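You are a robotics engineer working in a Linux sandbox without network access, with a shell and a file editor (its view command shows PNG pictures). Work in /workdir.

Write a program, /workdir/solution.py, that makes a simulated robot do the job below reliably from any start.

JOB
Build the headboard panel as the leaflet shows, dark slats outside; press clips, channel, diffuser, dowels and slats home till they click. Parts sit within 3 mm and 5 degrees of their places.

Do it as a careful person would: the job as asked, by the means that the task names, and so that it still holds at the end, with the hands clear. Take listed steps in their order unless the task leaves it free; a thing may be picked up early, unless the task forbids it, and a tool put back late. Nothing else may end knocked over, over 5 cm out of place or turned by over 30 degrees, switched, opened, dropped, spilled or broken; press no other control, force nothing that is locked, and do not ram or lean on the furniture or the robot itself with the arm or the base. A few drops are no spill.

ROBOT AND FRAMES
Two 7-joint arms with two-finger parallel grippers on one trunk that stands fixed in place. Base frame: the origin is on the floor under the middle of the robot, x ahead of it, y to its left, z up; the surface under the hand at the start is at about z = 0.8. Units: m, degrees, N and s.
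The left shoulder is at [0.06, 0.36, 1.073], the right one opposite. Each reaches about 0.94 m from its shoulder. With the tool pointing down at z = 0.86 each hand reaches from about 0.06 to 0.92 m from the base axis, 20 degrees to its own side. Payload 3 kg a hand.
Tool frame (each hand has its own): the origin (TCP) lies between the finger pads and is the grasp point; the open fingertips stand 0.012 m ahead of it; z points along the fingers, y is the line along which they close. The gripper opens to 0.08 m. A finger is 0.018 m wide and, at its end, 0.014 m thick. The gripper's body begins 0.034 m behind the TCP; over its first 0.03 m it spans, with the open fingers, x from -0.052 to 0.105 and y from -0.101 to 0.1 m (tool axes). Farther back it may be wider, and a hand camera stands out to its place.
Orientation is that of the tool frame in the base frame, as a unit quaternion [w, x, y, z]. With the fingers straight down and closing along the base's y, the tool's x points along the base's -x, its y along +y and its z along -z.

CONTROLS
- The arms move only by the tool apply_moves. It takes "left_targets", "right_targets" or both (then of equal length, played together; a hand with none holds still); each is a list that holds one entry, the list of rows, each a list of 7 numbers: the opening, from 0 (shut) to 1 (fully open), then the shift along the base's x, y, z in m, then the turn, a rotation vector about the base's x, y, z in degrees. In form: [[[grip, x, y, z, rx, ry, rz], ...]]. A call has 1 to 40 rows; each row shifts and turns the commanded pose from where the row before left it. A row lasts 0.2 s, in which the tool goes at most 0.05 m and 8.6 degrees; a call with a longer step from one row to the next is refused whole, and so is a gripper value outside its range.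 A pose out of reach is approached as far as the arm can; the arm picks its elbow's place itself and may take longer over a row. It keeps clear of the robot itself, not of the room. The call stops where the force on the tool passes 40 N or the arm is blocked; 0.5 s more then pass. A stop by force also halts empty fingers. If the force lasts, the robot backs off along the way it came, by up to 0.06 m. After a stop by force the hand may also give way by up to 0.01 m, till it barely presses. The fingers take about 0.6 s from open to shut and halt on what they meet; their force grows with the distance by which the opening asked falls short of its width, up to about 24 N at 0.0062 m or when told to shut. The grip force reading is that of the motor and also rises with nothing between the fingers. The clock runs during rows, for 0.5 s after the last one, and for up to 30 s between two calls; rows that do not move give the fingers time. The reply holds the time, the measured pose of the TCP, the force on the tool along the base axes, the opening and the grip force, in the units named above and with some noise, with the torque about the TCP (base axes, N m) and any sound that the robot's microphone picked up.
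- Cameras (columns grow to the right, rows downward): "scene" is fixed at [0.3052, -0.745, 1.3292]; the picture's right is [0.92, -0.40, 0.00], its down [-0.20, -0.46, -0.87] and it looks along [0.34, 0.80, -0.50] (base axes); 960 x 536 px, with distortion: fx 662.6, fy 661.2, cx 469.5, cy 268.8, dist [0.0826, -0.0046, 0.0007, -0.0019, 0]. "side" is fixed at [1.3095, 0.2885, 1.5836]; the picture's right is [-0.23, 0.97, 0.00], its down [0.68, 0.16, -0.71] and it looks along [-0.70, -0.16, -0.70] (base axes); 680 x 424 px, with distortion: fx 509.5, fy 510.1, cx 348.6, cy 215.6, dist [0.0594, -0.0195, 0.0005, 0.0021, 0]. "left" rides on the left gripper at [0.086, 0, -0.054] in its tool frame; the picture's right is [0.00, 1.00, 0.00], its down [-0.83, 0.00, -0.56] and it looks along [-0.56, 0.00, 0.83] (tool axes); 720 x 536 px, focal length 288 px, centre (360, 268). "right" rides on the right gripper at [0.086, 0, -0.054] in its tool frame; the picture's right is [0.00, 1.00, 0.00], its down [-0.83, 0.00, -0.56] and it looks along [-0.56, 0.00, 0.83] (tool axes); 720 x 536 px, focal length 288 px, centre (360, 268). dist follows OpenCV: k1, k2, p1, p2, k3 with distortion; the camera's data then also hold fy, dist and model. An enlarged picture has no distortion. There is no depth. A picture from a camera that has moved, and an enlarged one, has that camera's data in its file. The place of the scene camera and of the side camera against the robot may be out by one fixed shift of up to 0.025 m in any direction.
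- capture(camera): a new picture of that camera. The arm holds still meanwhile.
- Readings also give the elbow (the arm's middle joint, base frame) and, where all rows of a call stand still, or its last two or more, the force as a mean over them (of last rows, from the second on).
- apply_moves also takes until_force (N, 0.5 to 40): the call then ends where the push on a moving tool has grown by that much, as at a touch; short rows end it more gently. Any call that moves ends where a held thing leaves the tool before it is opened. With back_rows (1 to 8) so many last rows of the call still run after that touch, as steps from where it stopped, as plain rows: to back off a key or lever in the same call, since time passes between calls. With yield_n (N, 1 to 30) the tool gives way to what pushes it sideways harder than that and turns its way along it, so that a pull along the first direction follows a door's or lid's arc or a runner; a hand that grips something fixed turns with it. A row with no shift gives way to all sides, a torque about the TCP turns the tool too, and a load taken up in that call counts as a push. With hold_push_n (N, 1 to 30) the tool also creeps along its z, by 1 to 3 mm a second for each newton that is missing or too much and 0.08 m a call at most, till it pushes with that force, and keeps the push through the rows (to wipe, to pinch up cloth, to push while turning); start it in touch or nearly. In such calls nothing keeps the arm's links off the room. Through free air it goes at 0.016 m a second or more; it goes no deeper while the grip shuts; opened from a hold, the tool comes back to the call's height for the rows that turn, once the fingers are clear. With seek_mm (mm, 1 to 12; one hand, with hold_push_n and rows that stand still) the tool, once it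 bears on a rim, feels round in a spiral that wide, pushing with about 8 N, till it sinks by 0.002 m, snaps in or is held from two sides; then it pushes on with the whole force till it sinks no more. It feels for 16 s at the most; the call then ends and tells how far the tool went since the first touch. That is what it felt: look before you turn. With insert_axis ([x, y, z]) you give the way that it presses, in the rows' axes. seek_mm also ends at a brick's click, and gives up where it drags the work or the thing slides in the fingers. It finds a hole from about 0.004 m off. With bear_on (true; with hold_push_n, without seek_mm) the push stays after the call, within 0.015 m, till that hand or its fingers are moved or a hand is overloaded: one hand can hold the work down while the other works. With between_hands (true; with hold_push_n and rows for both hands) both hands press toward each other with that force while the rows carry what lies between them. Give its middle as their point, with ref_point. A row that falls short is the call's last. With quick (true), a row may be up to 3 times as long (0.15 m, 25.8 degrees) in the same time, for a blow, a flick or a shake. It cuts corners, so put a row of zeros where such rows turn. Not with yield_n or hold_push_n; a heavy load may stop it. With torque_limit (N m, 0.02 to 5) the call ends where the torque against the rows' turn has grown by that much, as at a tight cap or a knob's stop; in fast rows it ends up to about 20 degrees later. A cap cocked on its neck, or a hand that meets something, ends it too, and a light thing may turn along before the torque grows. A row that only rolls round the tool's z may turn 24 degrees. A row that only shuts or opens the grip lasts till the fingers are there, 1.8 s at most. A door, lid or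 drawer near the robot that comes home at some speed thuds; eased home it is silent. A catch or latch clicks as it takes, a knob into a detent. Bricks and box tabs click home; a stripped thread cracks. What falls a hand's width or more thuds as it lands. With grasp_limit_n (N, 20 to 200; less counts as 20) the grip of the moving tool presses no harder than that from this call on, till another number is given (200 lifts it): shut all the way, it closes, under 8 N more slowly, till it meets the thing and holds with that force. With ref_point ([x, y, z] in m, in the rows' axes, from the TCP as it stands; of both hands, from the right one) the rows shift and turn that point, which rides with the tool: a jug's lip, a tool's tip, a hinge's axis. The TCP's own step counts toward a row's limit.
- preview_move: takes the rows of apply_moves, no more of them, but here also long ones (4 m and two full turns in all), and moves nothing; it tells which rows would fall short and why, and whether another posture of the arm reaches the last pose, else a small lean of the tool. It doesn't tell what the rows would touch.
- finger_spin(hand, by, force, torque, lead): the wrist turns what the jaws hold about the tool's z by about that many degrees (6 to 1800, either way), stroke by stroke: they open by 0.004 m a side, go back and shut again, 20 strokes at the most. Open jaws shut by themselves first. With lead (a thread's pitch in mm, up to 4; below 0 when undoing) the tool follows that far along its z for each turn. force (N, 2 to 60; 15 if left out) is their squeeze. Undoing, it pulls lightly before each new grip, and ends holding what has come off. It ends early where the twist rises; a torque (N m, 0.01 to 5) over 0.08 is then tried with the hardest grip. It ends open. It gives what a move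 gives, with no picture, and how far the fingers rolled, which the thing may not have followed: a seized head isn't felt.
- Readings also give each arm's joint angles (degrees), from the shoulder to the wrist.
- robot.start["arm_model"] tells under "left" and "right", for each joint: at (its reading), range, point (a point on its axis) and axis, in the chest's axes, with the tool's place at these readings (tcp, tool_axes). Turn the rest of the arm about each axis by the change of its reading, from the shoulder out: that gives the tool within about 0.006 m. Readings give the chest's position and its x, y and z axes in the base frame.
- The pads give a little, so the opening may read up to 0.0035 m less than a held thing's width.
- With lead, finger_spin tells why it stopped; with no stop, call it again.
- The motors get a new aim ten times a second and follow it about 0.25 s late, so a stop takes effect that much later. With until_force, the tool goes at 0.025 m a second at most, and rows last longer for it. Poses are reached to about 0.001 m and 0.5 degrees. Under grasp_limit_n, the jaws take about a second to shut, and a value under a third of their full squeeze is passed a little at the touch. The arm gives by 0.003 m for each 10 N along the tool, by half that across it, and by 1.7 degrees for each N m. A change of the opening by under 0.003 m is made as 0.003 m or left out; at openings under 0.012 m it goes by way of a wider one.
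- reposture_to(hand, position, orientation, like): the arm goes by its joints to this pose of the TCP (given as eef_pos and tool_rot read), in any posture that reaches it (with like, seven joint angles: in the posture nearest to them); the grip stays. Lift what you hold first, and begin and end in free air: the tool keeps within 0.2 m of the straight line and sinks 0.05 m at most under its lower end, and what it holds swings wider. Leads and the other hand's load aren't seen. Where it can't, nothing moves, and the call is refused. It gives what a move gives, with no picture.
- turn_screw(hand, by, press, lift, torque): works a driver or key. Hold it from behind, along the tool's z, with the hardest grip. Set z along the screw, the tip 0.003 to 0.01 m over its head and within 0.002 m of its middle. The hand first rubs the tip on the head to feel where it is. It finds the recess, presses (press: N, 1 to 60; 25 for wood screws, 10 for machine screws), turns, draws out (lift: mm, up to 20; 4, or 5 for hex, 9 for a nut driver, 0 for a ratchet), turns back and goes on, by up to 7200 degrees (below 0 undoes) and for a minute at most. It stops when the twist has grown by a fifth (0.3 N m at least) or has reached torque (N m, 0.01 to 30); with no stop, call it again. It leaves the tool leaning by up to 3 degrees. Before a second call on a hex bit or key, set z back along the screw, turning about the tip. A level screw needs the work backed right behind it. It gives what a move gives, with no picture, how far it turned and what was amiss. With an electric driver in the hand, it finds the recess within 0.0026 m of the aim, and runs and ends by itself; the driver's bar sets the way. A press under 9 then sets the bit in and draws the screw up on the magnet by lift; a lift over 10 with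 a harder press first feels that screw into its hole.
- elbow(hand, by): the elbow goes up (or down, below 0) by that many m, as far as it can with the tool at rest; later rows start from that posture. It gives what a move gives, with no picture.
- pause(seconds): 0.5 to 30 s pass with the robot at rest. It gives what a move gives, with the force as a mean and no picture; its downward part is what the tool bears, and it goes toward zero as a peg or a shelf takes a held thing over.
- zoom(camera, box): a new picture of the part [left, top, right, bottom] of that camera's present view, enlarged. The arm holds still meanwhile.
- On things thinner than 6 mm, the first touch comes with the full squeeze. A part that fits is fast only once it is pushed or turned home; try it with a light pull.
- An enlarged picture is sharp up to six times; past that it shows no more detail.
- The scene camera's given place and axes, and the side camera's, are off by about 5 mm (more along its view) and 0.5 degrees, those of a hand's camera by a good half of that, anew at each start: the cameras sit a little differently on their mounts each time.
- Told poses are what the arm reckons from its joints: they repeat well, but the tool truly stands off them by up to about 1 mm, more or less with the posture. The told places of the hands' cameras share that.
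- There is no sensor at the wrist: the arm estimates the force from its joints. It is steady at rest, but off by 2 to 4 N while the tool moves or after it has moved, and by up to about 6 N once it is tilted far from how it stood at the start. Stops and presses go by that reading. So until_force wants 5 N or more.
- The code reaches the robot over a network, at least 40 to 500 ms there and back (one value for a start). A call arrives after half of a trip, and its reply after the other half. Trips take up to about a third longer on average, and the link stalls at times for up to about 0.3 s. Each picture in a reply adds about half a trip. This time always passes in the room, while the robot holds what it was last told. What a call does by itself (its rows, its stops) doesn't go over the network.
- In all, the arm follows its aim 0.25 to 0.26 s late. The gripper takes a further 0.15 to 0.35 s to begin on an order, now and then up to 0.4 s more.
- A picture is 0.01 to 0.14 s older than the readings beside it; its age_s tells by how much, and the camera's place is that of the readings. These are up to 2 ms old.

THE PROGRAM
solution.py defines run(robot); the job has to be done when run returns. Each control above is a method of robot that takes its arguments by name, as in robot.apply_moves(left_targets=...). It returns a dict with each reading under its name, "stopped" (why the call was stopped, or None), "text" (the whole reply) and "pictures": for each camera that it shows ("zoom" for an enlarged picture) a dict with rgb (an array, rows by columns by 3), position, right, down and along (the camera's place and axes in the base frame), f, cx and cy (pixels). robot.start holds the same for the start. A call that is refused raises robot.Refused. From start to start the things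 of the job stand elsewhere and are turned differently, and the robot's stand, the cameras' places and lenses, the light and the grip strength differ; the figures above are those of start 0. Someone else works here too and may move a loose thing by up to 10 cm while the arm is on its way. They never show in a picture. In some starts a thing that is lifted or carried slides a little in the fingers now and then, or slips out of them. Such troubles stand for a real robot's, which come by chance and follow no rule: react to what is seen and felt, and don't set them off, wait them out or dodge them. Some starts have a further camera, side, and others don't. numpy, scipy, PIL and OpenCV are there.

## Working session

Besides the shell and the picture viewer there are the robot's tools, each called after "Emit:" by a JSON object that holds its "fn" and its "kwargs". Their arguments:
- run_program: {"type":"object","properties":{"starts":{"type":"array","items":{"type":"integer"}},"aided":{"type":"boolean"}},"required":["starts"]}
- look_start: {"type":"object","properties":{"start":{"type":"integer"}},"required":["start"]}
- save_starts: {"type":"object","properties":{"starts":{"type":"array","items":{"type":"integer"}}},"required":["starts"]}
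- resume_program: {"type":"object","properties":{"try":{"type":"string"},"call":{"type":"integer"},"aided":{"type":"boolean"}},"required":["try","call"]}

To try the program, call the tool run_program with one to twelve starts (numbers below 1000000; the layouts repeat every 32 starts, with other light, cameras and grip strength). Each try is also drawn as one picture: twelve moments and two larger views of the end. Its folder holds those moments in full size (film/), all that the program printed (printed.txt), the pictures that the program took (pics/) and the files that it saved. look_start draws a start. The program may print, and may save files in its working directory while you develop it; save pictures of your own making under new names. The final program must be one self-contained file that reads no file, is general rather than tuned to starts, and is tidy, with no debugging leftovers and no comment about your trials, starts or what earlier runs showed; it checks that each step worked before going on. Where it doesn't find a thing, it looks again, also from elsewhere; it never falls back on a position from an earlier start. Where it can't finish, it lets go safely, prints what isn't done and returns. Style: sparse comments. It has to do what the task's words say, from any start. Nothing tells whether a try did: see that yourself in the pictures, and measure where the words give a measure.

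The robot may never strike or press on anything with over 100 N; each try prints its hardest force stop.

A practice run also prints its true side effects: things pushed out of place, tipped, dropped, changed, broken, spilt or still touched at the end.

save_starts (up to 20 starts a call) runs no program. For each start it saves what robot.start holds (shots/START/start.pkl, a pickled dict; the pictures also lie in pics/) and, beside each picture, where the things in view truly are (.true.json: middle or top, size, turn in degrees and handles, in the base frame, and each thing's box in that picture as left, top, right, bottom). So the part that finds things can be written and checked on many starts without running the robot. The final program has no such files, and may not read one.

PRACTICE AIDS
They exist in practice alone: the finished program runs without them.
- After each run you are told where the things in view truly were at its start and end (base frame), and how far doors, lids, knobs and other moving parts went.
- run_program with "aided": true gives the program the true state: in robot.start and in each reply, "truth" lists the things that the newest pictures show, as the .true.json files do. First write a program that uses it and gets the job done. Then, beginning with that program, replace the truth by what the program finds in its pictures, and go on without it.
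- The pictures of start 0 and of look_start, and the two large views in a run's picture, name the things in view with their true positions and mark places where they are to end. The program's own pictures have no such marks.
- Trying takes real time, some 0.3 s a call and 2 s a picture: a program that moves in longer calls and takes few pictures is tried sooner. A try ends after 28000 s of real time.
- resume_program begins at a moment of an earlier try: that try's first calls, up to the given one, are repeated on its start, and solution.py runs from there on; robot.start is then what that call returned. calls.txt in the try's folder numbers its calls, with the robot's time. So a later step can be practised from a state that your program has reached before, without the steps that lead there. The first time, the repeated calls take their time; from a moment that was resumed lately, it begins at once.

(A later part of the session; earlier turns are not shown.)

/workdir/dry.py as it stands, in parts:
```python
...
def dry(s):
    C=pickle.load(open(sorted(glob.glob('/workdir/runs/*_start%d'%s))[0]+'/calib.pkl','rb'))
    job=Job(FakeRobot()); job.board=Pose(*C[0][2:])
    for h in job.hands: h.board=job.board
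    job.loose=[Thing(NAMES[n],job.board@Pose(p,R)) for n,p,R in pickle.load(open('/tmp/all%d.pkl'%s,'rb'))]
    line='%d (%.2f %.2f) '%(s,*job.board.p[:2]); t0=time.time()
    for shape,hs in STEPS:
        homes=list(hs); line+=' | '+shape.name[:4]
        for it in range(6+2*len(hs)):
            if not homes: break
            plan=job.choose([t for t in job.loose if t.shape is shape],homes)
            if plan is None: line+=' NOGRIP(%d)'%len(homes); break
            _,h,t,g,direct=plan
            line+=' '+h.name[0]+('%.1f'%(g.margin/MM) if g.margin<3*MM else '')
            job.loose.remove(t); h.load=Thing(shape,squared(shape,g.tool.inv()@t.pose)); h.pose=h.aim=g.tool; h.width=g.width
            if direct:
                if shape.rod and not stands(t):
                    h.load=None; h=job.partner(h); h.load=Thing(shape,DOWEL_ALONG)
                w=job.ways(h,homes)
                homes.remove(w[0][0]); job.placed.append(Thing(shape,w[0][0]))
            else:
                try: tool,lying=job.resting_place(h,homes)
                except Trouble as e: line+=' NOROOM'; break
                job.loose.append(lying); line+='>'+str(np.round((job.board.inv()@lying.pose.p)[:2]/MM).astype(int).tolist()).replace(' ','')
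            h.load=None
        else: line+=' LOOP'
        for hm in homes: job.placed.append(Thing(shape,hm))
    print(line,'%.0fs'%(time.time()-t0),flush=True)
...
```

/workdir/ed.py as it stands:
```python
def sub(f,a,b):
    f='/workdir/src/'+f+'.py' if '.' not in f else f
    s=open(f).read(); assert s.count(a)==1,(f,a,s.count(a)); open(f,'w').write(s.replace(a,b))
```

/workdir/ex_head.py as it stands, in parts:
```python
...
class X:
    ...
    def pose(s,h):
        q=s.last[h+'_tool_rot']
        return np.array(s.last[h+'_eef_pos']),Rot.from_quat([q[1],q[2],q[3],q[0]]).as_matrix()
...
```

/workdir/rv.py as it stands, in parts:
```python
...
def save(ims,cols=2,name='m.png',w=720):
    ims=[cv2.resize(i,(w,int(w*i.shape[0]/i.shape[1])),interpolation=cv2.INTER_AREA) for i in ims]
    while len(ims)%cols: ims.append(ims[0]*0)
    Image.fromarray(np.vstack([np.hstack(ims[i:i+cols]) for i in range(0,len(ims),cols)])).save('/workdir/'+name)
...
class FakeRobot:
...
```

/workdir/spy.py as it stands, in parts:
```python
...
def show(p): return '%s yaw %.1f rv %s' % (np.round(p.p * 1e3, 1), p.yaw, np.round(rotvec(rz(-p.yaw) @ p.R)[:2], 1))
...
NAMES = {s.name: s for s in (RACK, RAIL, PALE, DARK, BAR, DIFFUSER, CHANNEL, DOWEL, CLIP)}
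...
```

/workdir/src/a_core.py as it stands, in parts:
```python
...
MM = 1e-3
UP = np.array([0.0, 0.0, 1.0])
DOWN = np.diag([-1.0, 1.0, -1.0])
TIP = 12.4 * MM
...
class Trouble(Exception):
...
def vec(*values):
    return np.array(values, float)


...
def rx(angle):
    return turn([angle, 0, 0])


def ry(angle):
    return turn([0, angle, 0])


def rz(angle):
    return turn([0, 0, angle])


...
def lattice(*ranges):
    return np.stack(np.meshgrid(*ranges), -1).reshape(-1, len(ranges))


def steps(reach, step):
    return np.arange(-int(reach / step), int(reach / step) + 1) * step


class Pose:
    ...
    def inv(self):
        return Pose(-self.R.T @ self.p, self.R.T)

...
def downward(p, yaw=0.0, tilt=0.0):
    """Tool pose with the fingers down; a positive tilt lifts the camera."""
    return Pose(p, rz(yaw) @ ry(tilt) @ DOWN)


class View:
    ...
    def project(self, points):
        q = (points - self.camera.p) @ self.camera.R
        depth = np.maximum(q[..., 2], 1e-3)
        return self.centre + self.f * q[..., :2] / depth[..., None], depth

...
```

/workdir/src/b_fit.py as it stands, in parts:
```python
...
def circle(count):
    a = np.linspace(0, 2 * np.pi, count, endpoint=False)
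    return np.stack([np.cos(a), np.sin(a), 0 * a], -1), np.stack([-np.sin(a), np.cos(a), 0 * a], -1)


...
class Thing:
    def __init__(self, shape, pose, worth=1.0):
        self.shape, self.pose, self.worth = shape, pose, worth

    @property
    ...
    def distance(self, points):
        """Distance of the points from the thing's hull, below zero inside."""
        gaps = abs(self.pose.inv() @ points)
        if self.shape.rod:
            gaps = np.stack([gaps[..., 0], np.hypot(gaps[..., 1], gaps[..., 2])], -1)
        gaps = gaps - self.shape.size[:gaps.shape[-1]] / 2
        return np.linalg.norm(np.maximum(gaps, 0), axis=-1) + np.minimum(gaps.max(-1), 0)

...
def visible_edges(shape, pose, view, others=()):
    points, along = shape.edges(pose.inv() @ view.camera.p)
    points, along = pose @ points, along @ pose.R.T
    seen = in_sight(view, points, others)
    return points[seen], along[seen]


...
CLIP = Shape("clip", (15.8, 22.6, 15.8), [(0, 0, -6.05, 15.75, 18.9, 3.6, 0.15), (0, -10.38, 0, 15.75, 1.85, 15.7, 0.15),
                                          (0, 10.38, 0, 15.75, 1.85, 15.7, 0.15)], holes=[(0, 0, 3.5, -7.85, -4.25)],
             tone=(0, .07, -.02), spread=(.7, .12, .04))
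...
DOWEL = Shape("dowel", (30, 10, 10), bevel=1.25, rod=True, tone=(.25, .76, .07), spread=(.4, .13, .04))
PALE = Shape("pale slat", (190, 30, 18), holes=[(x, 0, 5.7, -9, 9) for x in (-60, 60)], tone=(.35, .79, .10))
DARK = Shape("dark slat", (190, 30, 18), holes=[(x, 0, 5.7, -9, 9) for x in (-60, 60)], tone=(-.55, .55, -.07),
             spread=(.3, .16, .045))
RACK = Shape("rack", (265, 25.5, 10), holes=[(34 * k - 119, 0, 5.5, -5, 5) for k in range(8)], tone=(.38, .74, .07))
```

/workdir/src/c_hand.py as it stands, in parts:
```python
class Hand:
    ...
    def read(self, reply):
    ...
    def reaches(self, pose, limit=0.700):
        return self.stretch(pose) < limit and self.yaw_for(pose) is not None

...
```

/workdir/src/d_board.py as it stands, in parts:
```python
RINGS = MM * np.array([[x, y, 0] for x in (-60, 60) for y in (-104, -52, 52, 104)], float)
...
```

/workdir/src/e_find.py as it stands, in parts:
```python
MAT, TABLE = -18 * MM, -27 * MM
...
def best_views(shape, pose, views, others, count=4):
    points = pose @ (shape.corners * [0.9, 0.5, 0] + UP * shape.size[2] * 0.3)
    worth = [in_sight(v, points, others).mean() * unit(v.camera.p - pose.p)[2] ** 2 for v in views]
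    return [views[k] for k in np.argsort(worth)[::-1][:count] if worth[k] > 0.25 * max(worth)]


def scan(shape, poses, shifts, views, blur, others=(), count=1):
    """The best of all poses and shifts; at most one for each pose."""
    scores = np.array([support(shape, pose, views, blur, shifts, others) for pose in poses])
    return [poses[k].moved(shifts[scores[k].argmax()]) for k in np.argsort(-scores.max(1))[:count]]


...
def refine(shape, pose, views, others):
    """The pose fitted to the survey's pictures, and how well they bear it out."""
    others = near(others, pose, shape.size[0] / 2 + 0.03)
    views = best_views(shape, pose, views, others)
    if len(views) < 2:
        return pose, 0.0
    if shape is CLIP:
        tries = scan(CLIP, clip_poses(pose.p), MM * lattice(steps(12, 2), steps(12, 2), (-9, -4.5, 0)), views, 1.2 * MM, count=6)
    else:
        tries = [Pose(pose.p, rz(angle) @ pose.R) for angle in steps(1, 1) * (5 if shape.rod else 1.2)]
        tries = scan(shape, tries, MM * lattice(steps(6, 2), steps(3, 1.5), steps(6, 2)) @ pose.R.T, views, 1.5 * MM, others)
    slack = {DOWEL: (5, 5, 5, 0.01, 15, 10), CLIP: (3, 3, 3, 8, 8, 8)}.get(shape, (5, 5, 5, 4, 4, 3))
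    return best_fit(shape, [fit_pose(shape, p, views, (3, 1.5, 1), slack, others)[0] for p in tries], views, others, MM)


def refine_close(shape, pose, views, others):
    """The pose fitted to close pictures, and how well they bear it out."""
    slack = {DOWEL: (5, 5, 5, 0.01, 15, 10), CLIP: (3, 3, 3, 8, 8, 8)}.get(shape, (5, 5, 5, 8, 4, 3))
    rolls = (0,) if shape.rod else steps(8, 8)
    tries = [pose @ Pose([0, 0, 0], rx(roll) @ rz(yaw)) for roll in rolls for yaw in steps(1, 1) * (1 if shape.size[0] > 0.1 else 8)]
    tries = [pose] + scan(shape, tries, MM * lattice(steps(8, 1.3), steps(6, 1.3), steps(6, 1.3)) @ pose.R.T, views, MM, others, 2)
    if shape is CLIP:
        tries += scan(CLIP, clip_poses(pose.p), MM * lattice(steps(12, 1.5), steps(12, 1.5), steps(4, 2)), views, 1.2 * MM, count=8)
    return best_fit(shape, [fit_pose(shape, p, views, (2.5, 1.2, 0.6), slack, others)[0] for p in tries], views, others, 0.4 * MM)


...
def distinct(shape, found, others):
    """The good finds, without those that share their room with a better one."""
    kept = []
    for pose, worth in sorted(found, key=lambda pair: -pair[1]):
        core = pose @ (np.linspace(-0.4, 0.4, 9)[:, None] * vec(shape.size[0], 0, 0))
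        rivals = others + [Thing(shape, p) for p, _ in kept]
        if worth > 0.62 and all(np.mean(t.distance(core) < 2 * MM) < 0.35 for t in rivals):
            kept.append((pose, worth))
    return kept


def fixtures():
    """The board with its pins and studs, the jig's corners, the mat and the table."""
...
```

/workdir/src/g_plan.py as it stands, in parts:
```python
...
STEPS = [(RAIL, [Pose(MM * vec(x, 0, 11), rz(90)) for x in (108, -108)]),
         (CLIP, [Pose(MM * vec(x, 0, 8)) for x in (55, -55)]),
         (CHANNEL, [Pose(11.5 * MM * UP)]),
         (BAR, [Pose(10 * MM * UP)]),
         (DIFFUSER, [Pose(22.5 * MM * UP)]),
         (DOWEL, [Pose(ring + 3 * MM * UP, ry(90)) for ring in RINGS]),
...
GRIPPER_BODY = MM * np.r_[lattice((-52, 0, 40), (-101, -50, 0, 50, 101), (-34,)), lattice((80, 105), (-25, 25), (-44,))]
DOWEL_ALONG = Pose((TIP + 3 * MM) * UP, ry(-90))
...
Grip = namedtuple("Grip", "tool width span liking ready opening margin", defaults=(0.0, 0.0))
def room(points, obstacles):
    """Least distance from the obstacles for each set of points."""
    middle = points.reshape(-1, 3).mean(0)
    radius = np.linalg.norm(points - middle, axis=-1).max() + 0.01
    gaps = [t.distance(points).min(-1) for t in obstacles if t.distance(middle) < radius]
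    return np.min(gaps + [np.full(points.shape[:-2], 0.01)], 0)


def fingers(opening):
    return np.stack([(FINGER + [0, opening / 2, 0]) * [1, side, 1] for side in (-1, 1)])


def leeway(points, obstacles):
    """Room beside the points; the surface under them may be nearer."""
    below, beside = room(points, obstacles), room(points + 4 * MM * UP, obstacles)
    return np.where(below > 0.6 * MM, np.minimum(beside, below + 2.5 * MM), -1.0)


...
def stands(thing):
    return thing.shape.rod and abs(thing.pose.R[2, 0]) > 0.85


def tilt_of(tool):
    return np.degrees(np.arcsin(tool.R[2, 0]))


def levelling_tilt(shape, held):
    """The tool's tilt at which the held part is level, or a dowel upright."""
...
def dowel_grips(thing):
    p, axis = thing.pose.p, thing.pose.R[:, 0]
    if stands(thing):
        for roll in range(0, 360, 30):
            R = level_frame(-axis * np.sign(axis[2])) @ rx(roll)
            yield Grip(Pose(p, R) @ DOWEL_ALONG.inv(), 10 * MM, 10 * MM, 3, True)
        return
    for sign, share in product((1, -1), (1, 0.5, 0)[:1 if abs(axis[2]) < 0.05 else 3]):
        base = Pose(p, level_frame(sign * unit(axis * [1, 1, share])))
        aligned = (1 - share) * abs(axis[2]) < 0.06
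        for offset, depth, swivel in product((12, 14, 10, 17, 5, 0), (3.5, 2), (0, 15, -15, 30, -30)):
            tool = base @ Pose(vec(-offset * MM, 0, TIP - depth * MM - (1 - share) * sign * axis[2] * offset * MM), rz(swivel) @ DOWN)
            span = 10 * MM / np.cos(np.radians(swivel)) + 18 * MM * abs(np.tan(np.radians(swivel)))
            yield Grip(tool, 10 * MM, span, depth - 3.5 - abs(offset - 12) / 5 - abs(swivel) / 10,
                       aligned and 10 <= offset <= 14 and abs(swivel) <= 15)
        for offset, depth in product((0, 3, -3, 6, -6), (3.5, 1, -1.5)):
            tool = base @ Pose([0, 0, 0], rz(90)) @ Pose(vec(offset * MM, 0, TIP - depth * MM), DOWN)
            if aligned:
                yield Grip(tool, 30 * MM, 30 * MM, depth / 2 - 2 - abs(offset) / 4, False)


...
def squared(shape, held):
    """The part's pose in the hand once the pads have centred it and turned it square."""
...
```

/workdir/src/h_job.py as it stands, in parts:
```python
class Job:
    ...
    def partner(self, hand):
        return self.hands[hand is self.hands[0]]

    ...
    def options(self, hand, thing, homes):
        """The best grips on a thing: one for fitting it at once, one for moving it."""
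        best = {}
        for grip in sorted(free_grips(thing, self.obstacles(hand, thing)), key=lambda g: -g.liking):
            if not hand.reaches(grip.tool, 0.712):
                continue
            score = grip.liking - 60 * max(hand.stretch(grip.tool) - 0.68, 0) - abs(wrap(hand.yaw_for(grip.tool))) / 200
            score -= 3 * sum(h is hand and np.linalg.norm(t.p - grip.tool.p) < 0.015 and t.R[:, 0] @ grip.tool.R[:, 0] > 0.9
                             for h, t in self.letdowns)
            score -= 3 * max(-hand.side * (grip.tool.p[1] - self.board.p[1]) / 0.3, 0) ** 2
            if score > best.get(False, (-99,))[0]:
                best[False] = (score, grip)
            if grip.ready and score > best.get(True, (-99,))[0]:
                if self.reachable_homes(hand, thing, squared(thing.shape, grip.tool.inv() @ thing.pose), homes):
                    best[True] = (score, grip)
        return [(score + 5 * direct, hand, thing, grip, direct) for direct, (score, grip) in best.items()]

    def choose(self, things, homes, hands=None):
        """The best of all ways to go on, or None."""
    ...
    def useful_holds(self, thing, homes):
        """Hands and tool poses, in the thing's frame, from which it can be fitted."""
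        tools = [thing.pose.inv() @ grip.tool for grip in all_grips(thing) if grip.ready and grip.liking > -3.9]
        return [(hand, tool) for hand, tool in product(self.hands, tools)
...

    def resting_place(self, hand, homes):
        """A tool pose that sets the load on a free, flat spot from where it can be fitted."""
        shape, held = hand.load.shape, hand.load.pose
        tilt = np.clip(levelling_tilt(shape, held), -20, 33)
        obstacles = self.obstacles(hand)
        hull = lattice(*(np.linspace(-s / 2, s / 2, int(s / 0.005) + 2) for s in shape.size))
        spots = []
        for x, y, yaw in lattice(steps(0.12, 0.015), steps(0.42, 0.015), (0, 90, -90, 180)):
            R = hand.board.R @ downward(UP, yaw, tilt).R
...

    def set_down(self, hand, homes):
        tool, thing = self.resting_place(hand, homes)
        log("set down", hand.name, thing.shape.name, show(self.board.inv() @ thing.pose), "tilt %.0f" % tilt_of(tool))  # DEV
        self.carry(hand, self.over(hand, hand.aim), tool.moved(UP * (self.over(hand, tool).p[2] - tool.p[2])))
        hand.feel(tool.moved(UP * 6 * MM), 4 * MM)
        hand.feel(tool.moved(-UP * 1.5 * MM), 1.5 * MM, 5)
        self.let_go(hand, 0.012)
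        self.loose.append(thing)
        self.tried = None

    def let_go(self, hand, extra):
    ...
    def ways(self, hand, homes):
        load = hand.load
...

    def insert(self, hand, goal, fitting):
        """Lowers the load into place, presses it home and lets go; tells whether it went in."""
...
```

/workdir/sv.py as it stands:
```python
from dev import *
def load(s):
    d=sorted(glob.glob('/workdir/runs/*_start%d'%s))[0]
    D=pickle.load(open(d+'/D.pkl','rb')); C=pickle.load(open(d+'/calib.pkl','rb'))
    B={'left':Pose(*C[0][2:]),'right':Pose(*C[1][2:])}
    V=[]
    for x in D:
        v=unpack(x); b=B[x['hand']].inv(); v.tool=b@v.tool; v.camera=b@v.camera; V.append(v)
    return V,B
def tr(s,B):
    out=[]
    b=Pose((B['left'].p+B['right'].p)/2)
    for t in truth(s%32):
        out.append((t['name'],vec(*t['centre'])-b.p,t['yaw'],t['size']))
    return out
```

View /workdir/m.png

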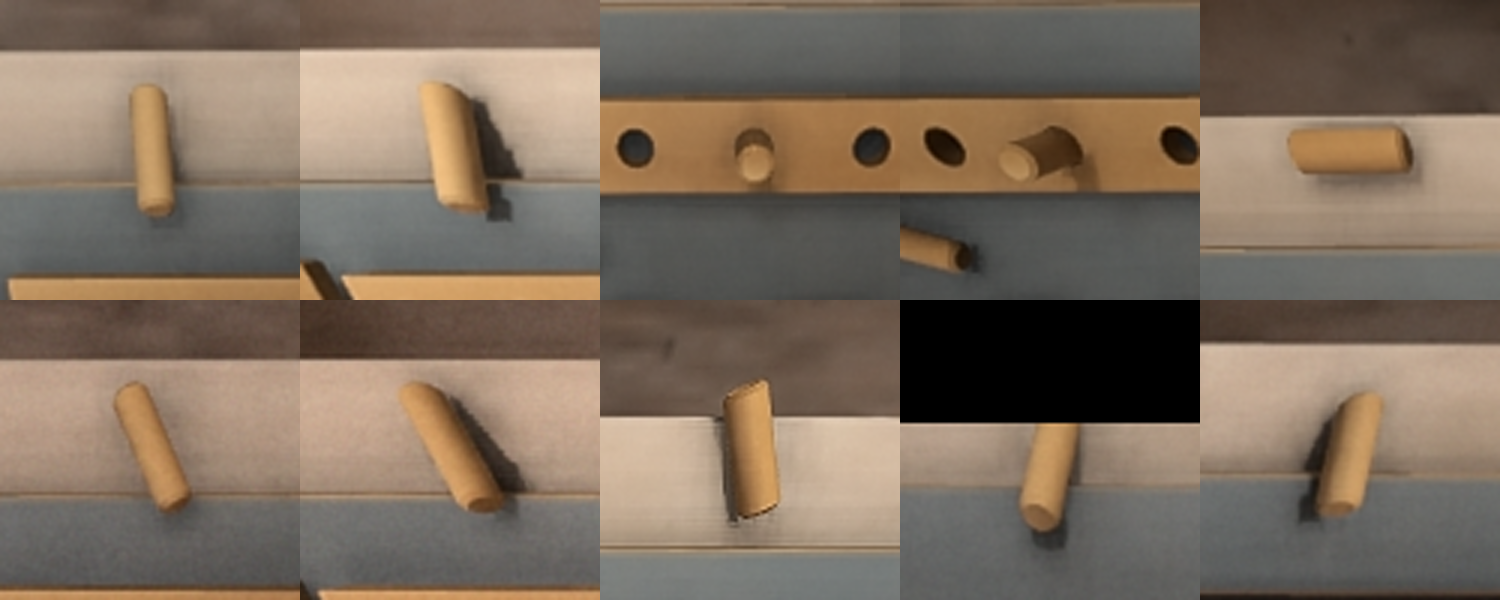

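```bash
cd /workdir && cat > /tmp/v.py <<'EOF'
import sys; sys.path.insert(0,'/workdir')
from sv import *
V,B=load(34)
p=vec(-172,116,-22.5)*MM
for v in V: print(v.camera.p*1e3, v.tool.p*1e3, v.project(p)[0])
EOF
python3 /tmp/v.py; ls runs | tail -12; python3 - <<'EOF'
import sys; sys.path.insert(0,'/workdir')
from sv import *
for s in range(32,48):
    V,B=load(s); T=tr(s,B)
    d=np.array([x[1] for x in T if 'dowel' in x[0]])*1e3
    print(s,'dowel x %.0f..%.0f y %.0f..%.0f'%(d[:,0].min(),d[:,0].max(),d[:,1].min(),d[:,1].max()),'z',sorted(np.round(d[:,2]).astype(int).tolist()))
EOF
```

```text
[-117.12   -0.38  255.67] [-29.39   0.09 200.43] [526.44 -22.96]
[-173.11 -220.32  255.86] [ -85.38 -219.88  200.63] [776.94  74.06]
[ -27.51 -220.61  255.66] [  60.22 -220.14  200.43] [1005.17 -262.43]
[ -28.08 -418.65  255.77] [  59.64 -418.14  200.53] [1377.91 -258.56]
[-171.77 -419.58  255.2 ] [ -84.06 -419.08  199.93] [1026.58   72.61]
[-118.52    1.74  253.9 ] [-29.4    0.82 201.35] [528.07 -24.3 ]
[-175.08  221.83  251.99] [-85.95 220.93 199.45] [228.4   76.64]
[-29.89 221.86 252.07] [ 59.25 220.96 199.55] [ 154.09 -263.49]
[-30.09 421.72 251.66] [ 59.23 420.86 199.45] [-238.64 -262.53]
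[-175.08  421.94  251.67] [-85.77 421.13 199.45] [-23.88  77.04]
017_start10
017_start11
017_start12
017_start2
017_start7
018_start12
019_start0
019_start12
019_start2
019_start3
019_start7
019_start9
32 dowel x -164..94 y -34..486 z [-22, -22, -22, -22, -16, -13, -13, -13]
33 dowel x -168..-38 y 148..471 z [-22, -22, -13, -13, -13, -13, -13, -13]
34 dowel x -172..-23 y 116..364 z [-23, -23, -14, -14, -14, -14, -14, -4]
35 dowel x -167..132 y 191..476 z [-23, -23, -23, -14, -14, -14, -14, -14]
36 dowel x -169..4 y -16..476 z [-22, -22, -22, -22, -22, -17, -13, -13]
37 dowel x -172..-13 y -82..480 z [-22, -22, -22, -22, -13, -13, -13, -13]
38 dowel x -165..103 y 76..443 z [-22, -22, -13, -13, -13, -13, -13, -13]
39 dowel x -155..119 y -21..484 z [-22, -22, -15, -13, -13, -13, -13, -13]
40 dowel x -174..73 y 66..480 z [-22, -22, -22, -22, -22, -22, -22, -22]
41 dowel x -173..128 y -28..478 z [-22, -22, -22, -22, -22, -13, -13, -13]
42 dowel x -169..22 y -152..500 z [-21, -21, -21, -21, -17, -12, -12, -12]
43 dowel x -177..-78 y -39..486 z [-23, -23, -23, -14, -14, -14, -14, -14]
44 dowel x -172..-49 y -94..475 z [-22, -22, -22, -22, -22, -13, -13, -13]
45 dowel x -175..-29 y 161..468 z [-21, -21, -21, -21, -12, -12, -12, -12]
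46 dowel x -160..93 y 95..477 z [-22, -22, -22, -22, -13, -13, -13, -13]
47 dowel x -168..-61 y -28..468 z [-23, -23, -23, -23, -14, -14, -14, -14]
```

```bash
cd /workdir && cat > /tmp/e3.py <<'EOF'
import sys; sys.path.insert(0,'/workdir')
from ed import sub
sub('e_find','''        tries = [Pose(pose.p, rz(angle) @ pose.R) for angle in steps(1, 1) * (5 if shape.rod else 1.2)]
        tries = scan(shape, tries, MM * lattice(steps(6, 2), steps(3, 1.5), steps(6, 2)) @ pose.R.T, views, 1.5 * MM, others)
''','''        turns = lattice(steps(10, 5), steps(28, 14)) if shape.rod else lattice(steps(1.2, 1.2), (0,))
        tries = [Pose(pose.p, rz(yaw) @ pose.R @ ry(pitch)) for yaw, pitch in turns]
        shifts = MM * lattice(steps(6, 2), steps(3, 1.5), steps(6, 2)) @ pose.R.T
        tries = scan(shape, tries, shifts, views, 1.5 * MM, others, 1 + 2 * shape.rod)
''')
sub('e_find','''    rolls = (0,) if shape.rod else steps(8, 8)
    tries = [pose @ Pose([0, 0, 0], rx(roll) @ rz(yaw)) for roll in rolls for yaw in steps(1, 1) * (1 if shape.size[0] > 0.1 else 8)]
''','''    turns = lattice((0,), steps(32, 8)) if shape.rod else lattice(steps(8, 8), steps(1, 1) * (8 if shape is CLIP else 1))
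    tries = [pose @ Pose([0, 0, 0], rx(roll) @ rz(yaw)) for roll, yaw in turns]
''')
sub('e_find','''        rivals = others + [Thing(shape, p) for p, _ in kept]
''','''        rivals = [t for t in others if t.shape is not RACK or abs(pose.R[2, 0]) < 0.9] + [Thing(shape, p) for p, _ in kept]
''')
sub('g_plan','''        for offset, depth in product((0, 3, -3, 6, -6), (3.5, 1, -1.5)):
            tool = base @ Pose([0, 0, 0], rz(90)) @ Pose(vec(offset * MM, 0, TIP - depth * MM), DOWN)
            if aligned:
                yield Grip(tool, 30 * MM, 30 * MM, depth / 2 - 2 - abs(offset) / 4, False)
''','''        for offset, depth, swivel in product(steps(6, 3), (3.5, 1, -1.5), steps(30, 10)):
            tool = base @ Pose([0, 0, 0], rz(90 + swivel)) @ Pose(vec(offset * MM, 0, TIP - depth * MM), DOWN)
            if aligned and abs(offset) + abs(swivel) / 4 < 11.5:
                yield Grip(tool, 30 * MM, (31 if swivel else 30) * MM, depth / 2 - 2 - abs(offset) / 4 - abs(swivel) / 15, False)
''')
EOF
python3 /tmp/e3.py; (python3 tf.py 32 33 34 35 36 37 38 39 > /tmp/t1.txt 2>&1 &) ; python3 tf.py 40 41 42 43 44 45 46 47 > /tmp/t2.txt 2>&1; while pgrep -f tf.py >/dev/null; do sleep 3; done; cat /tmp/t1.txt /tmp/t2.txt | sed -E 's/rack.*diff [0-9.]+//'
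```

```text
32  dowe 0.74 chan 0.84 clip 0.75  24s
33  dowe 0.73 chan 0.76 clip 0.76 ERR diffuser 7  23s
34  dowe 0.66 chan 0.82 clip 0.78 ERR dowel 100  17s
35  dowe 0.72 chan 0.83 clip 0.70 ERR clip 12  40s
36  dowe 0.77 chan 0.80 clip 0.73 ERR diffuser 7  20s
37  dowe 0.69 chan 0.82 clip 0.63 ERR clip 7 ERR dowel 240  46s
38  dowe 0.73 chan 0.83 clip 0.73 ERR dowel 4  19s
39  dowe 0.73 chan 0.81 clip 0.76  20s
40  dowe 0.74 chan 0.82 clip 0.76  18s
41  dowe 0.72 chan 0.82 clip 0.78  25s
42  dowe 0.72 chan 0.82 clip 0.75  19s
43  dowe 0.76 chan 0.81 clip 0.73 ERR diffuser 6  18s
44  dowe 0.77 chan 0.80 clip 0.74  17s
45  dowe 0.75 chan 0.83 clip 0.79  12s
46  dowe 0.76 chan 0.82 clip 0.76  38s
47  dowe 0.77 chan 0.82 clip 0.79  12s
```

```bash
cd /workdir && (timeout 500 python3 dry.py 32 33 34 35 36 37 38 39 > /tmp/d1.txt 2>&1 &) ; timeout 500 python3 dry.py 40 41 42 43 44 45 46 47 > /tmp/d2.txt 2>&1; for i in $(seq 20); do pgrep -f "python3 dry.py" >/dev/null || break; sleep 3; done; cat /tmp/d1.txt /tmp/d2.txt | sed -E 's/(l>\[-?[0-9]+,[0-9]+\] )\1{3,}/\1... /'
```

```text
32 (0.69 0.05)  | rail r r>[0,0] l | clip r r>[-75,-90] l | chan r | diod r | diff r | dowe r l l l l l>[-75,270] l l>[-75,240] l r>[-45,-75] r | pale l l | dark l l 40s
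33 (0.69 -0.05)  | rail r r | clip r r | chan r | diod r | diff r | dowe r l l l l2.2 l1.6 l>[-75,375] l l>[-60,210] l | pale l l | dark l l 35s
34 (0.54 0.00)  | rail r r | clip r r>[-120,-330] r | chan r | diod r | diff r | dowe l l l l l l>[-75,360] l l>[-60,165] l NOGRIP(1) | pale l l | dark l l 38s
35 (0.69 0.10)  | rail r r>[0,0] l | clip r r>[-120,-180] l | chan r | diod r | diff r | dowe l l l l l>[-15,-60] r l>[-30,-60] r l>[-60,75] r l>[-30,-60] r | pale l l | dark l l 59s
36 (0.69 -0.10)  | rail r r | clip r r>[-120,-210] r | chan r | diod r | diff r | dowe l l l l l2.5 l>[-75,225] ... LOOP | pale l l | dark l l>[-30,270] r 86s
37 (0.59 -0.05)  | rail r r | clip r r>[-105,-330] r | chan r | diod r | diff r | dowe l l l l>[-75,300] l l>[-60,165] l l>[-60,165] l l NOGRIP(1) | pale l l | dark l l 47s
38 (0.69 -0.00)  | rail r r | clip r r>[-120,-195] r | chan r | diod r | diff r | dowe r l l l l l>[-75,330] l2.1 l>[-75,390] l l>[-75,180] r1.7 | pale l l | dark l l 34s
39 (0.49 -0.05)  | rail r r | clip r r | chan r | diod r | diff r | dowe l l l l r l2.2 r2.9 l>[-75,285] l2.2 | pale l l | dark l l 34s
40 (0.64 -0.05)  | rail r r | clip r r | chan r | diod r | diff r | dowe l l l l l l2.2>[-75,285] l l l1.3>[-30,105] l | pale l l | dark l l 39s
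41 (0.69 -0.05)  | rail r r | clip r r | chan r | diod r | diff r | dowe r l l l l l>[-75,375] ... LOOP | pale l l | dark l l 76s
42 (0.54 0.10)  | rail r r | clip r r | chan r | diod r | diff r | dowe l l l l l r2.8 l2.1 l>[-75,225] l | pale l l | dark l l 31s
43 (0.49 0.05)  | rail r r | clip r r1.2>[-90,-195] r | chan r | diod r | diff r | dowe l l l l r l>[-75,345] l r>[-30,-60] r l>[-75,180] ... LOOP | pale l l | dark l l 71s
44 (0.54 0.00)  | rail r r | clip r r | chan r | diod r | diff r | dowe l l l l l>[-75,390] l r>[-120,-195] r l>[-30,60] l l3.0>[-60,165] l | pale l l | dark l l 50s
45 (0.64 0.05)  | rail r r | clip r r | chan r | diod r | diff r | dowe r l l l l>[-75,330] ... LOOP | pale l l | dark l l 109s
46 (0.64 -0.05)  | rail r r | clip r r | chan r | diod r | diff r | dowe l l l l2.2 l>[-75,345] l l>[-75,195] l2.0 l>[-75,180] r l>[-75,180] r | pale l l | dark l l 69s
47 (0.64 0.05)  | rail r r | clip r r | chan r | diod r | diff r | dowe r l l l l2.1 l1.9 l>[-75,210] l NOGRIP(1) | pale l l | dark l l 38s
```

```bash
cd /workdir
cat > /tmp/loop.py <<'EOF'
import sys; sys.path.insert(0,'/workdir')
from rv import *
s=int(sys.argv[1])
C=pickle.load(open(sorted(glob.glob('/workdir/runs/*_start%d'%s))[0]+'/calib.pkl','rb'))
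job=Job(FakeRobot()); job.board=Pose(*C[0][2:])
for h in job.hands: h.board=job.board
job.loose=[Thing(NAMES[n],job.board@Pose(p,R)) for n,p,R in pickle.load(open('/tmp/all%d.pkl'%s,'rb'))]
job.loose=[t for t in job.loose if t.shape in (DOWEL,RACK,PALE,DARK)]
job.placed=[Thing(sh,h) for sh,hs in STEPS[:5] for h in hs]
shape=DOWEL; homes=list(STEPS[5][1])
for it in range(9):
    plan=job.choose([t for t in job.loose if t.shape is shape],homes)
    _,h,t,g,direct=plan
    print(h.name,direct,show(job.board.inv()@t.pose),'w %.0f'%(g.width/MM), 'tilt %.1f'%tilt_of(g.tool),len(homes))
    job.loose.remove(t); h.load=Thing(shape,squared(shape,g.tool.inv()@t.pose)); h.pose=h.aim=g.tool; h.width=g.width
    if direct:
        if shape.rod and not stands(t):
            h.load=None; h=job.partner(h); h.load=Thing(shape,DOWEL_ALONG)
        w=job.ways(h,homes); homes.remove(w[0][0]); job.placed.append(Thing(shape,w[0][0]))
    else:
        tool,lying=job.resting_place(h,homes); job.loose.append(lying); print('   ->',show(job.board.inv()@lying.pose),[x[0].name for x in job.useful_holds(lying,homes)][::6], [(x[1].name,round(x[0],1),x[4]) for hh in job.hands for x in job.options(hh,lying,homes)])
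    h.load=None
EOF
timeout 200 python3 /tmp/loop.py 45
```

```text
right True [-174.6  203.5  -22. ] yaw 42.9 rv [0. 0.] w 10 tilt 0.0 8
left True [-29.1 427.7 -13.2] yaw 70.4 rv [0.  0.4] w 10 tilt 0.4 7
left True [-64.6 468.  -22. ] yaw 75.1 rv [-0.  0.] w 10 tilt 0.0 6
left True [-169.9  408.4  -22. ] yaw 58.2 rv [-0. -0.] w 10 tilt -0.0 5
left False [-170.3  294.9  -22. ] yaw 99.2 rv [0. 0.] w 30 tilt -0.0 4
   -> [-75. 330. -13.] yaw 90.0 rv [180.  -0.] ['right', 'right', 'right', 'right', 'right', 'right', 'left', 'left', 'left', 'left', 'left', 'left'] [('left', np.float64(6.7), False), ('left', np.float64(6.7), True)]
left False [-75. 330. -13.] yaw 90.0 rv [180.  -0.] w 30 tilt 0.0 4
   -> [-75. 330. -13.] yaw 90.0 rv [180.  -0.] ['right', 'right', 'right', 'right', 'right', 'right', 'left', 'left', 'left', 'left', 'left', 'left'] [('left', np.float64(6.7), False), ('left', np.float64(6.7), True)]
left False [-75. 330. -13.] yaw 90.0 rv [180.  -0.] w 30 tilt 0.0 4
   -> [-75. 330. -13.] yaw 90.0 rv [180.  -0.] ['right', 'right', 'right', 'right', 'right', 'right', 'left', 'left', 'left', 'left', 'left', 'left'] [('left', np.float64(6.7), False), ('left', np.float64(6.7), True)]
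left False [-75. 330. -13.] yaw 90.0 rv [180.  -0.] w 30 tilt 0.0 4
   -> [-75. 330. -13.] yaw 90.0 rv [180.  -0.] ['right', 'right', 'right', 'right', 'right', 'right', 'left', 'left', 'left', 'left', 'left', 'left'] [('left', np.float64(6.7), False), ('left', np.float64(6.7), True)]
left False [-75. 330. -13.] yaw 90.0 rv [180.  -0.] w 30 tilt 0.0 4
   -> [-75. 330. -13.] yaw 90.0 rv [180.  -0.] ['right', 'right', 'right', 'right', 'right', 'right', 'left', 'left', 'left', 'left', 'left', 'left'] [('left', np.float64(6.7), False), ('left', np.float64(6.7), True)]
```

```bash
cd /workdir && cat > /tmp/e4.py <<'EOF'
import sys; sys.path.insert(0,'/workdir')
from ed import sub
s=open('/workdir/src/h_job.py').read()
a=s.index('    def resting_place('); b=s.index('    def set_down(')
s=s[:a]+'''    def spots(self, hand):
        """Tool and part poses for setting the load down on something flat, near and roomy ones first."""
        shape, held = hand.load.shape, hand.load.pose
        tilt = np.clip(levelling_tilt(shape, held), -20, 33)
        obstacles, spots = self.obstacles(hand), []
        for yaw in (0, 90, -90, 180):
            R = hand.board.R @ downward(UP, yaw, tilt).R
            extent = abs(hand.board.R.T @ R @ held.R) @ shape.size / 2
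            places = lattice(steps(0.12, 0.015), steps(0.42, 0.015))
            edge = abs(places) + extent[:2]
            on_board = (edge < vec(0.118, 0.126) - (0.015 if shape.size[0] < 0.1 else -0.002)).all(1)
            on_mat = (edge < (0.135, 0.41)).all(1) & (abs(places[:, 1]) - extent[1] > 0.15)
            off_holes = np.linalg.norm(places[:, None] - RINGS[:, :2], axis=-1).min(1) > 0.02
            middles = hand.board @ np.c_[places, extent[2] + MAT * on_mat][on_mat | on_board & off_holes & (shape is not None)]
            cores = middles[:, None] + np.outer(np.linspace(-0.5, 0.5, 13), R @ held.R[:, 0]) * shape.size[0]
            clear = np.min([np.where(t.top > middles[:, 2] - extent[2] + MM, t.distance(cores).min(1), 1) for t in obstacles], 0)
            for middle, gap in zip(middles, clear - shape.size[1] / 2):
                part = Pose(middle, R @ held.R)
                tool = part @ held.inv()
                if gap > 2 * MM and hand.reaches(tool):
                    spots.append((np.linalg.norm(tool.p - hand.pose.p) + abs(yaw) / 3000 + 10 * max(0.028 - gap, 0), tool, part))
        return [spot[1:] for spot in sorted(spots, key=lambda spot: spot[0])]

    def resting_place(self, hand, homes):
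        """A tool pose that sets the load down where it can be gripped for fitting, and the thing as it will lie."""
        shape, obstacles = hand.load.shape, self.obstacles(hand)
        hull = lattice(*(np.linspace(-s / 2, s / 2, int(s / 0.005) + 2) for s in shape.size))
        found, holds = [], None
        for tool, part in self.spots(hand):
            lying = Thing(shape, part if shape is not CLIP else Pose(part.p, rz(tool.yaw)))
            holds = self.useful_holds(lying, homes) if holds is None else holds
            takers = {h for h, grip in holds if h.reaches(lying.pose @ grip, 0.695)}
            points = np.r_[part @ hull + 3 * MM * UP, (tool @ fingers(hand.width + 0.012)).reshape(-1, 3) + 1.5 * MM * UP]
            if (takers or not found) and min(leeway(points, obstacles), room(tool @ GRIPPER_BODY, obstacles)) > 3 * MM:
                scores = [plan[0] for h in takers for plan in self.options(h, lying, homes) if plan[4]]
                found.append((max(scores, default=-99) - len(found) / 10, tool, lying))
                if not holds or found[-1][0] > 9.5 or len(found) > 15:
                    break
        if not found:
            raise Trouble("there is no room to put the %s down" % shape.name)
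        return max(found, key=lambda spot: spot[0])[1:]

'''.replace(' & (shape is not None)','')+s[b:]
open('/workdir/src/h_job.py','w').write(s)
sub('h_job','''        self.loose.append(thing)
        self.tried = None
''','''        self.loose.append(thing)
        self.tried, thing.moved = None, True
''')
sub('b_fit','''        self.shape, self.pose, self.worth = shape, pose, worth
''','''        self.shape, self.pose, self.worth, self.moved = shape, pose, worth, False
''')
sub('h_job','''(score + 5 * direct, hand''','''(score + (5 + 5 * thing.moved) * direct, hand''')
sub('dry.py','job.loose.append(lying);','job.loose.append(lying); lying.moved=True;')
EOF
python3 /tmp/e4.py; (timeout 500 python3 dry.py 32 33 34 35 36 37 38 39 > /tmp/d1.txt 2>&1 &) ; timeout 500 python3 dry.py 40 41 42 43 44 45 46 47 > /tmp/d2.txt 2>&1; for i in $(seq 20); do pgrep -f "python3 dry.py" >/dev/null || break; sleep 3; done; cat /tmp/d1.txt /tmp/d2.txt | sed -E 's/(l>\[-?[0-9]+,[0-9]+\] )\1{3,}/\1... /; s/ \| chan r \| diod r \| diff r//'
```

```text
32 (0.69 0.05)  | rail r r>[0,0] l | clip r r>[-120,-180] l | dowe r l l l l l>[-60,390] l l>[-60,390] l r>[-15,-60] r | pale l l | dark l l 33s
33 (0.69 -0.05)  | rail r r | clip r r | dowe r l l l l2.2 l1.6 l>[-60,375] l l>[-45,210] l | pale l l | dark l l 29s
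34 (0.54 0.00)  | rail r r | clip r r>[-120,-330] r | dowe l l l l l l>[-60,360] l l>[-15,90] l NOGRIP(1) | pale l l | dark l l 32s
35 (0.69 0.10)  | rail r r>[0,0] l | clip r r>[-120,-195] l | dowe l l l l l>[-15,-60] r l>[-15,-60] r l>[0,-60] r l>[-15,-60] r | pale l l | dark l l 41s
36 (0.69 -0.10)  | rail r r | clip r r>[-120,-210] r | dowe l l l l l2.5 l>[-45,90] l l>[-75,345] l NOGRIP(1) | pale l l | dark l l>[30,180] r 35s
37 (0.59 -0.05)  | rail r r | clip r r>[-105,-330] r | dowe l l l l>[-30,90] l l>[-15,90] l l>[0,105] l l NOGRIP(1) | pale l l | dark l l 42s
38 (0.69 -0.00)  | rail r r | clip r r>[-120,-195] r | dowe r l l l l l>[-60,390] l l>[-60,390] l l>[-15,90] r | pale l l | dark l l 32s
39 (0.49 -0.05)  | rail r r | clip r r | dowe l l l l r l2.2 r2.9 l>[-75,270] l | pale l l | dark l l 34s
40 (0.64 -0.05)  | rail r r | clip r r | dowe l l l l l l2.2>[0,105] l l l1.3>[-15,75] l | pale l l | dark l l 34s
41 (0.69 -0.05)  | rail r r | clip r r | dowe r l l l l l>[-75,360] l l>[-30,90] l r>[-15,-75] r | pale l l | dark l l 29s
42 (0.54 0.10)  | rail r r | clip r r | dowe l l l l l r2.8 l2.1 l>[0,105] l | pale l l | dark l l 30s
43 (0.49 0.05)  | rail r r | clip r r1.2>[-105,-210] r | dowe l l l l r l>[-60,390] l r>[-15,-60] r l>[-15,90] l | pale l l | dark l l 41s
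44 (0.54 0.00)  | rail r r | clip r r | dowe l l l l l>[-60,390] l r>[-120,-195] r l>[-15,75] l l3.0>[-15,90] l | pale l l | dark l l 42s
45 (0.64 0.05)  | rail r r | clip r r | dowe r l l l l>[-60,390] l l>[-60,390] l l>[-15,90] l l2.1>[-15,90] l | pale l l | dark l l 39s
46 (0.64 -0.05)  | rail r r | clip r r | dowe l l l l2.2 l>[45,90] l l>[-15,90] l l>[-15,90] l l>[-15,90] l | pale l l | dark l l 45s
47 (0.64 0.05)  | rail r r | clip r r | dowe r l l l l2.1 l1.9 l>[-15,90] l NOGRIP(1) | pale l l | dark l l 33s
```

```bash
cd /workdir && cat > /tmp/c.py <<'EOF'
import sys; sys.path.insert(0,'/workdir')
from sv import *
from rv import save
ims=[]
for s,p in ((47,(-95,141,-14)),(46,(95,367,-12)),(40,(-160,255,-22))):
    V,B=load(s); p=vec(*p)*MM
    L=[Thing(NAMES[n],Pose(q,R)) for n,q,R in pickle.load(open('/tmp/all%d.pkl'%s,'rb'))]
    t=min((t for t in L if t.shape is DOWEL),key=lambda t:np.linalg.norm(t.pose.p-p)); print(show(t.pose))
    for v in best_views(DOWEL,t.pose,V,[])[:2]:
        u=v.project(t.pose.p)[0].astype(int)
        im=cv2.resize(cv2.copyMakeBorder(v.rgb,60,60,60,60,0)[u[1]+10:u[1]+110,u[0]+10:u[0]+110],None,fx=5,fy=5,interpolation=cv2.INTER_CUBIC)
        for o in fixtures()[3:]+L:
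            for q in (v.project(visible_edges(o.shape,o.pose,v)[0])[0]-u+50.5)*5: cv2.circle(im,(int(q[0]),int(q[1])),1,(255,0,255),-1)
        ims.append(im)
save(ims,3,'m.png',450)
EOF
python3 /tmp/c.py
```

```text
[-103.7  141.8  -13. ] yaw -0.2 rv [-0. -0.]
[ 81.4 351.9 -13. ] yaw -0.6 rv [0. 0.]
[-165.8  256.5  -22. ] yaw 27.5 rv [-0. -0.]
```

View /workdir/m.png

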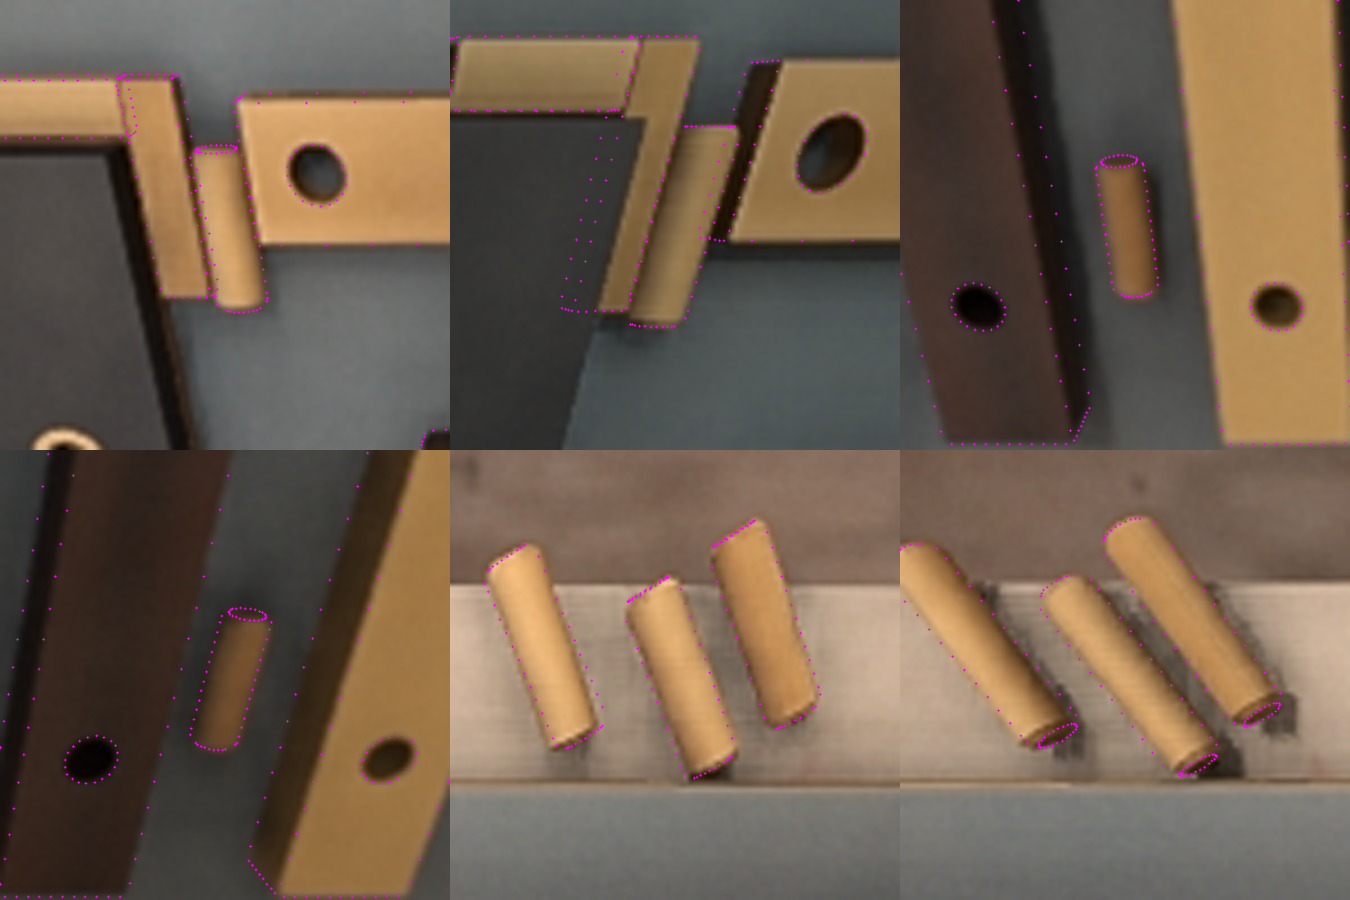

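```bash
cd /workdir && python3 - <<'EOF'
import sys; sys.path.insert(0,'/workdir')
from ed import sub
sub('g_plan','product(steps(6, 3), (3.5, 1, -1.5), steps(30, 10))','product((0, 3, -3, 5.5, -5.5), (3.5, 1, -2), steps(30, 10))')
EOF
timeout 300 python3 lay.py 34 36 37 47 40 46 33 43; timeout 200 python3 dry.py 47 | cut -c1-200
```

```text
47 (0.64 0.05)  | rail r r | clip r r | chan r | diod r | diff r | dowe r l l l l2.1 l1.9 l>[-15,90] l l2.4>[-15,90] l | pale l l | dark l l 38s
```

View /workdir/m.png

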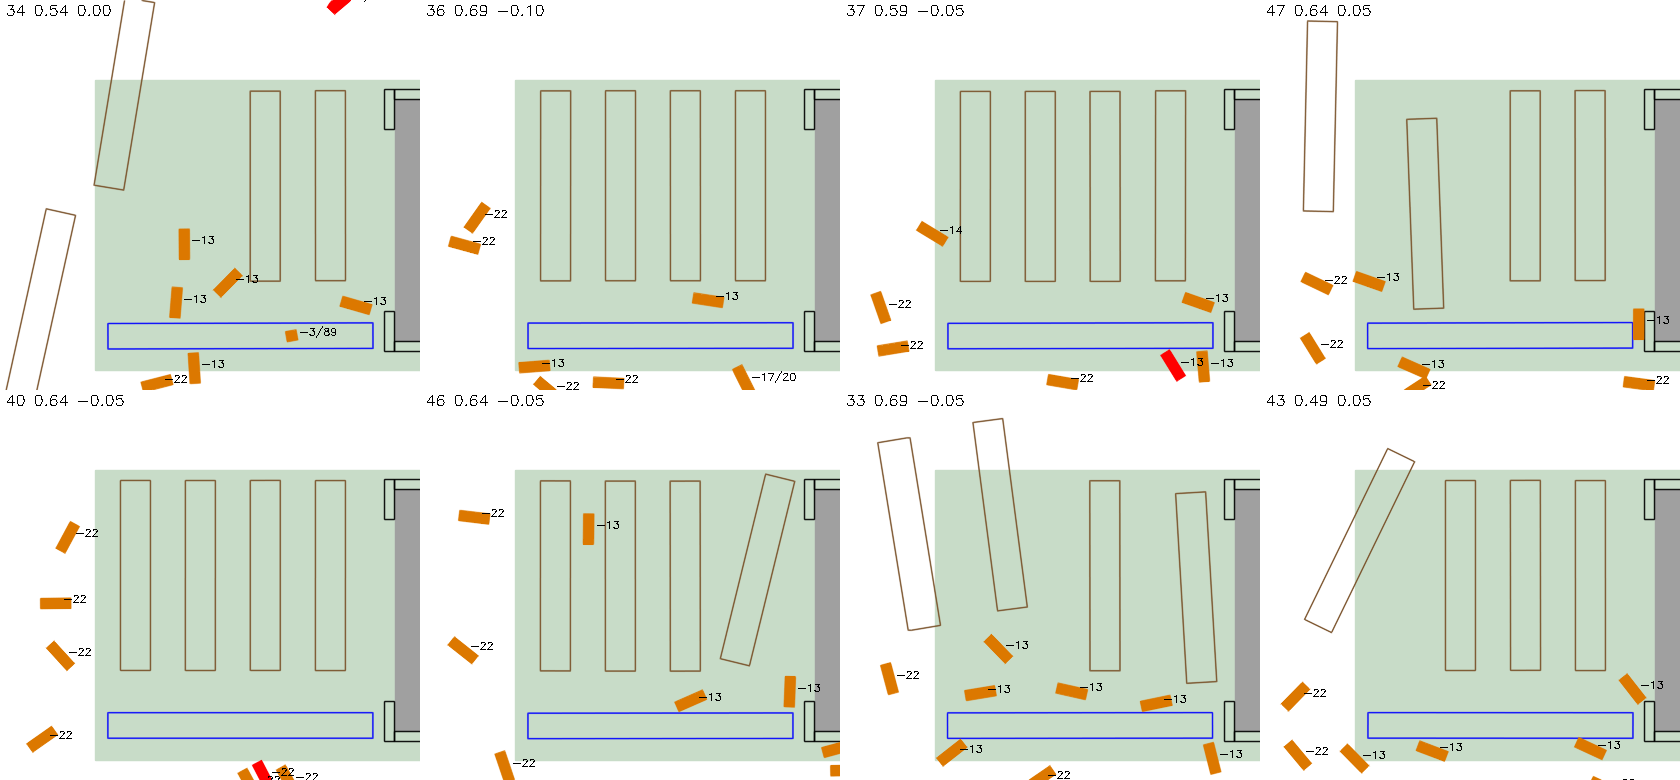

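```bash
cd /workdir && python3 - <<'EOF'
import sys; sys.path.insert(0,'/workdir')
from ed import sub
sub('dry.py',"line+=' NOGRIP(%d)'%len(homes)","line+=' NOGRIP(%d)'%len(homes)+str([show(job.board.inv()@t.pose) for t in job.loose if t.shape is shape])")
EOF
(timeout 200 python3 dry.py 36 > /tmp/d1.txt &); timeout 200 python3 dry.py 37; sleep 5; cat /tmp/d1.txt
```

```text
37 (0.59 -0.05)  | rail r r | clip r r>[-105,-330] r | chan r | diod r | diff r | dowe l l l l>[-30,90] l l>[-15,90] l l>[0,105] l l NOGRIP(1)['[243.5 118.6  22.5] yaw 138.1 rv [-3.7 39.2]'] | pale l l | dark l l 47s
36 (0.69 -0.10)  | rail r r | clip r r>[-120,-210] r | chan r | diod r | diff r | dowe l l l l l2.5 l>[-45,90] l l>[-75,345] l r>[-15,-60] r | pale l l | dark l l>[30,180] r 41s
```

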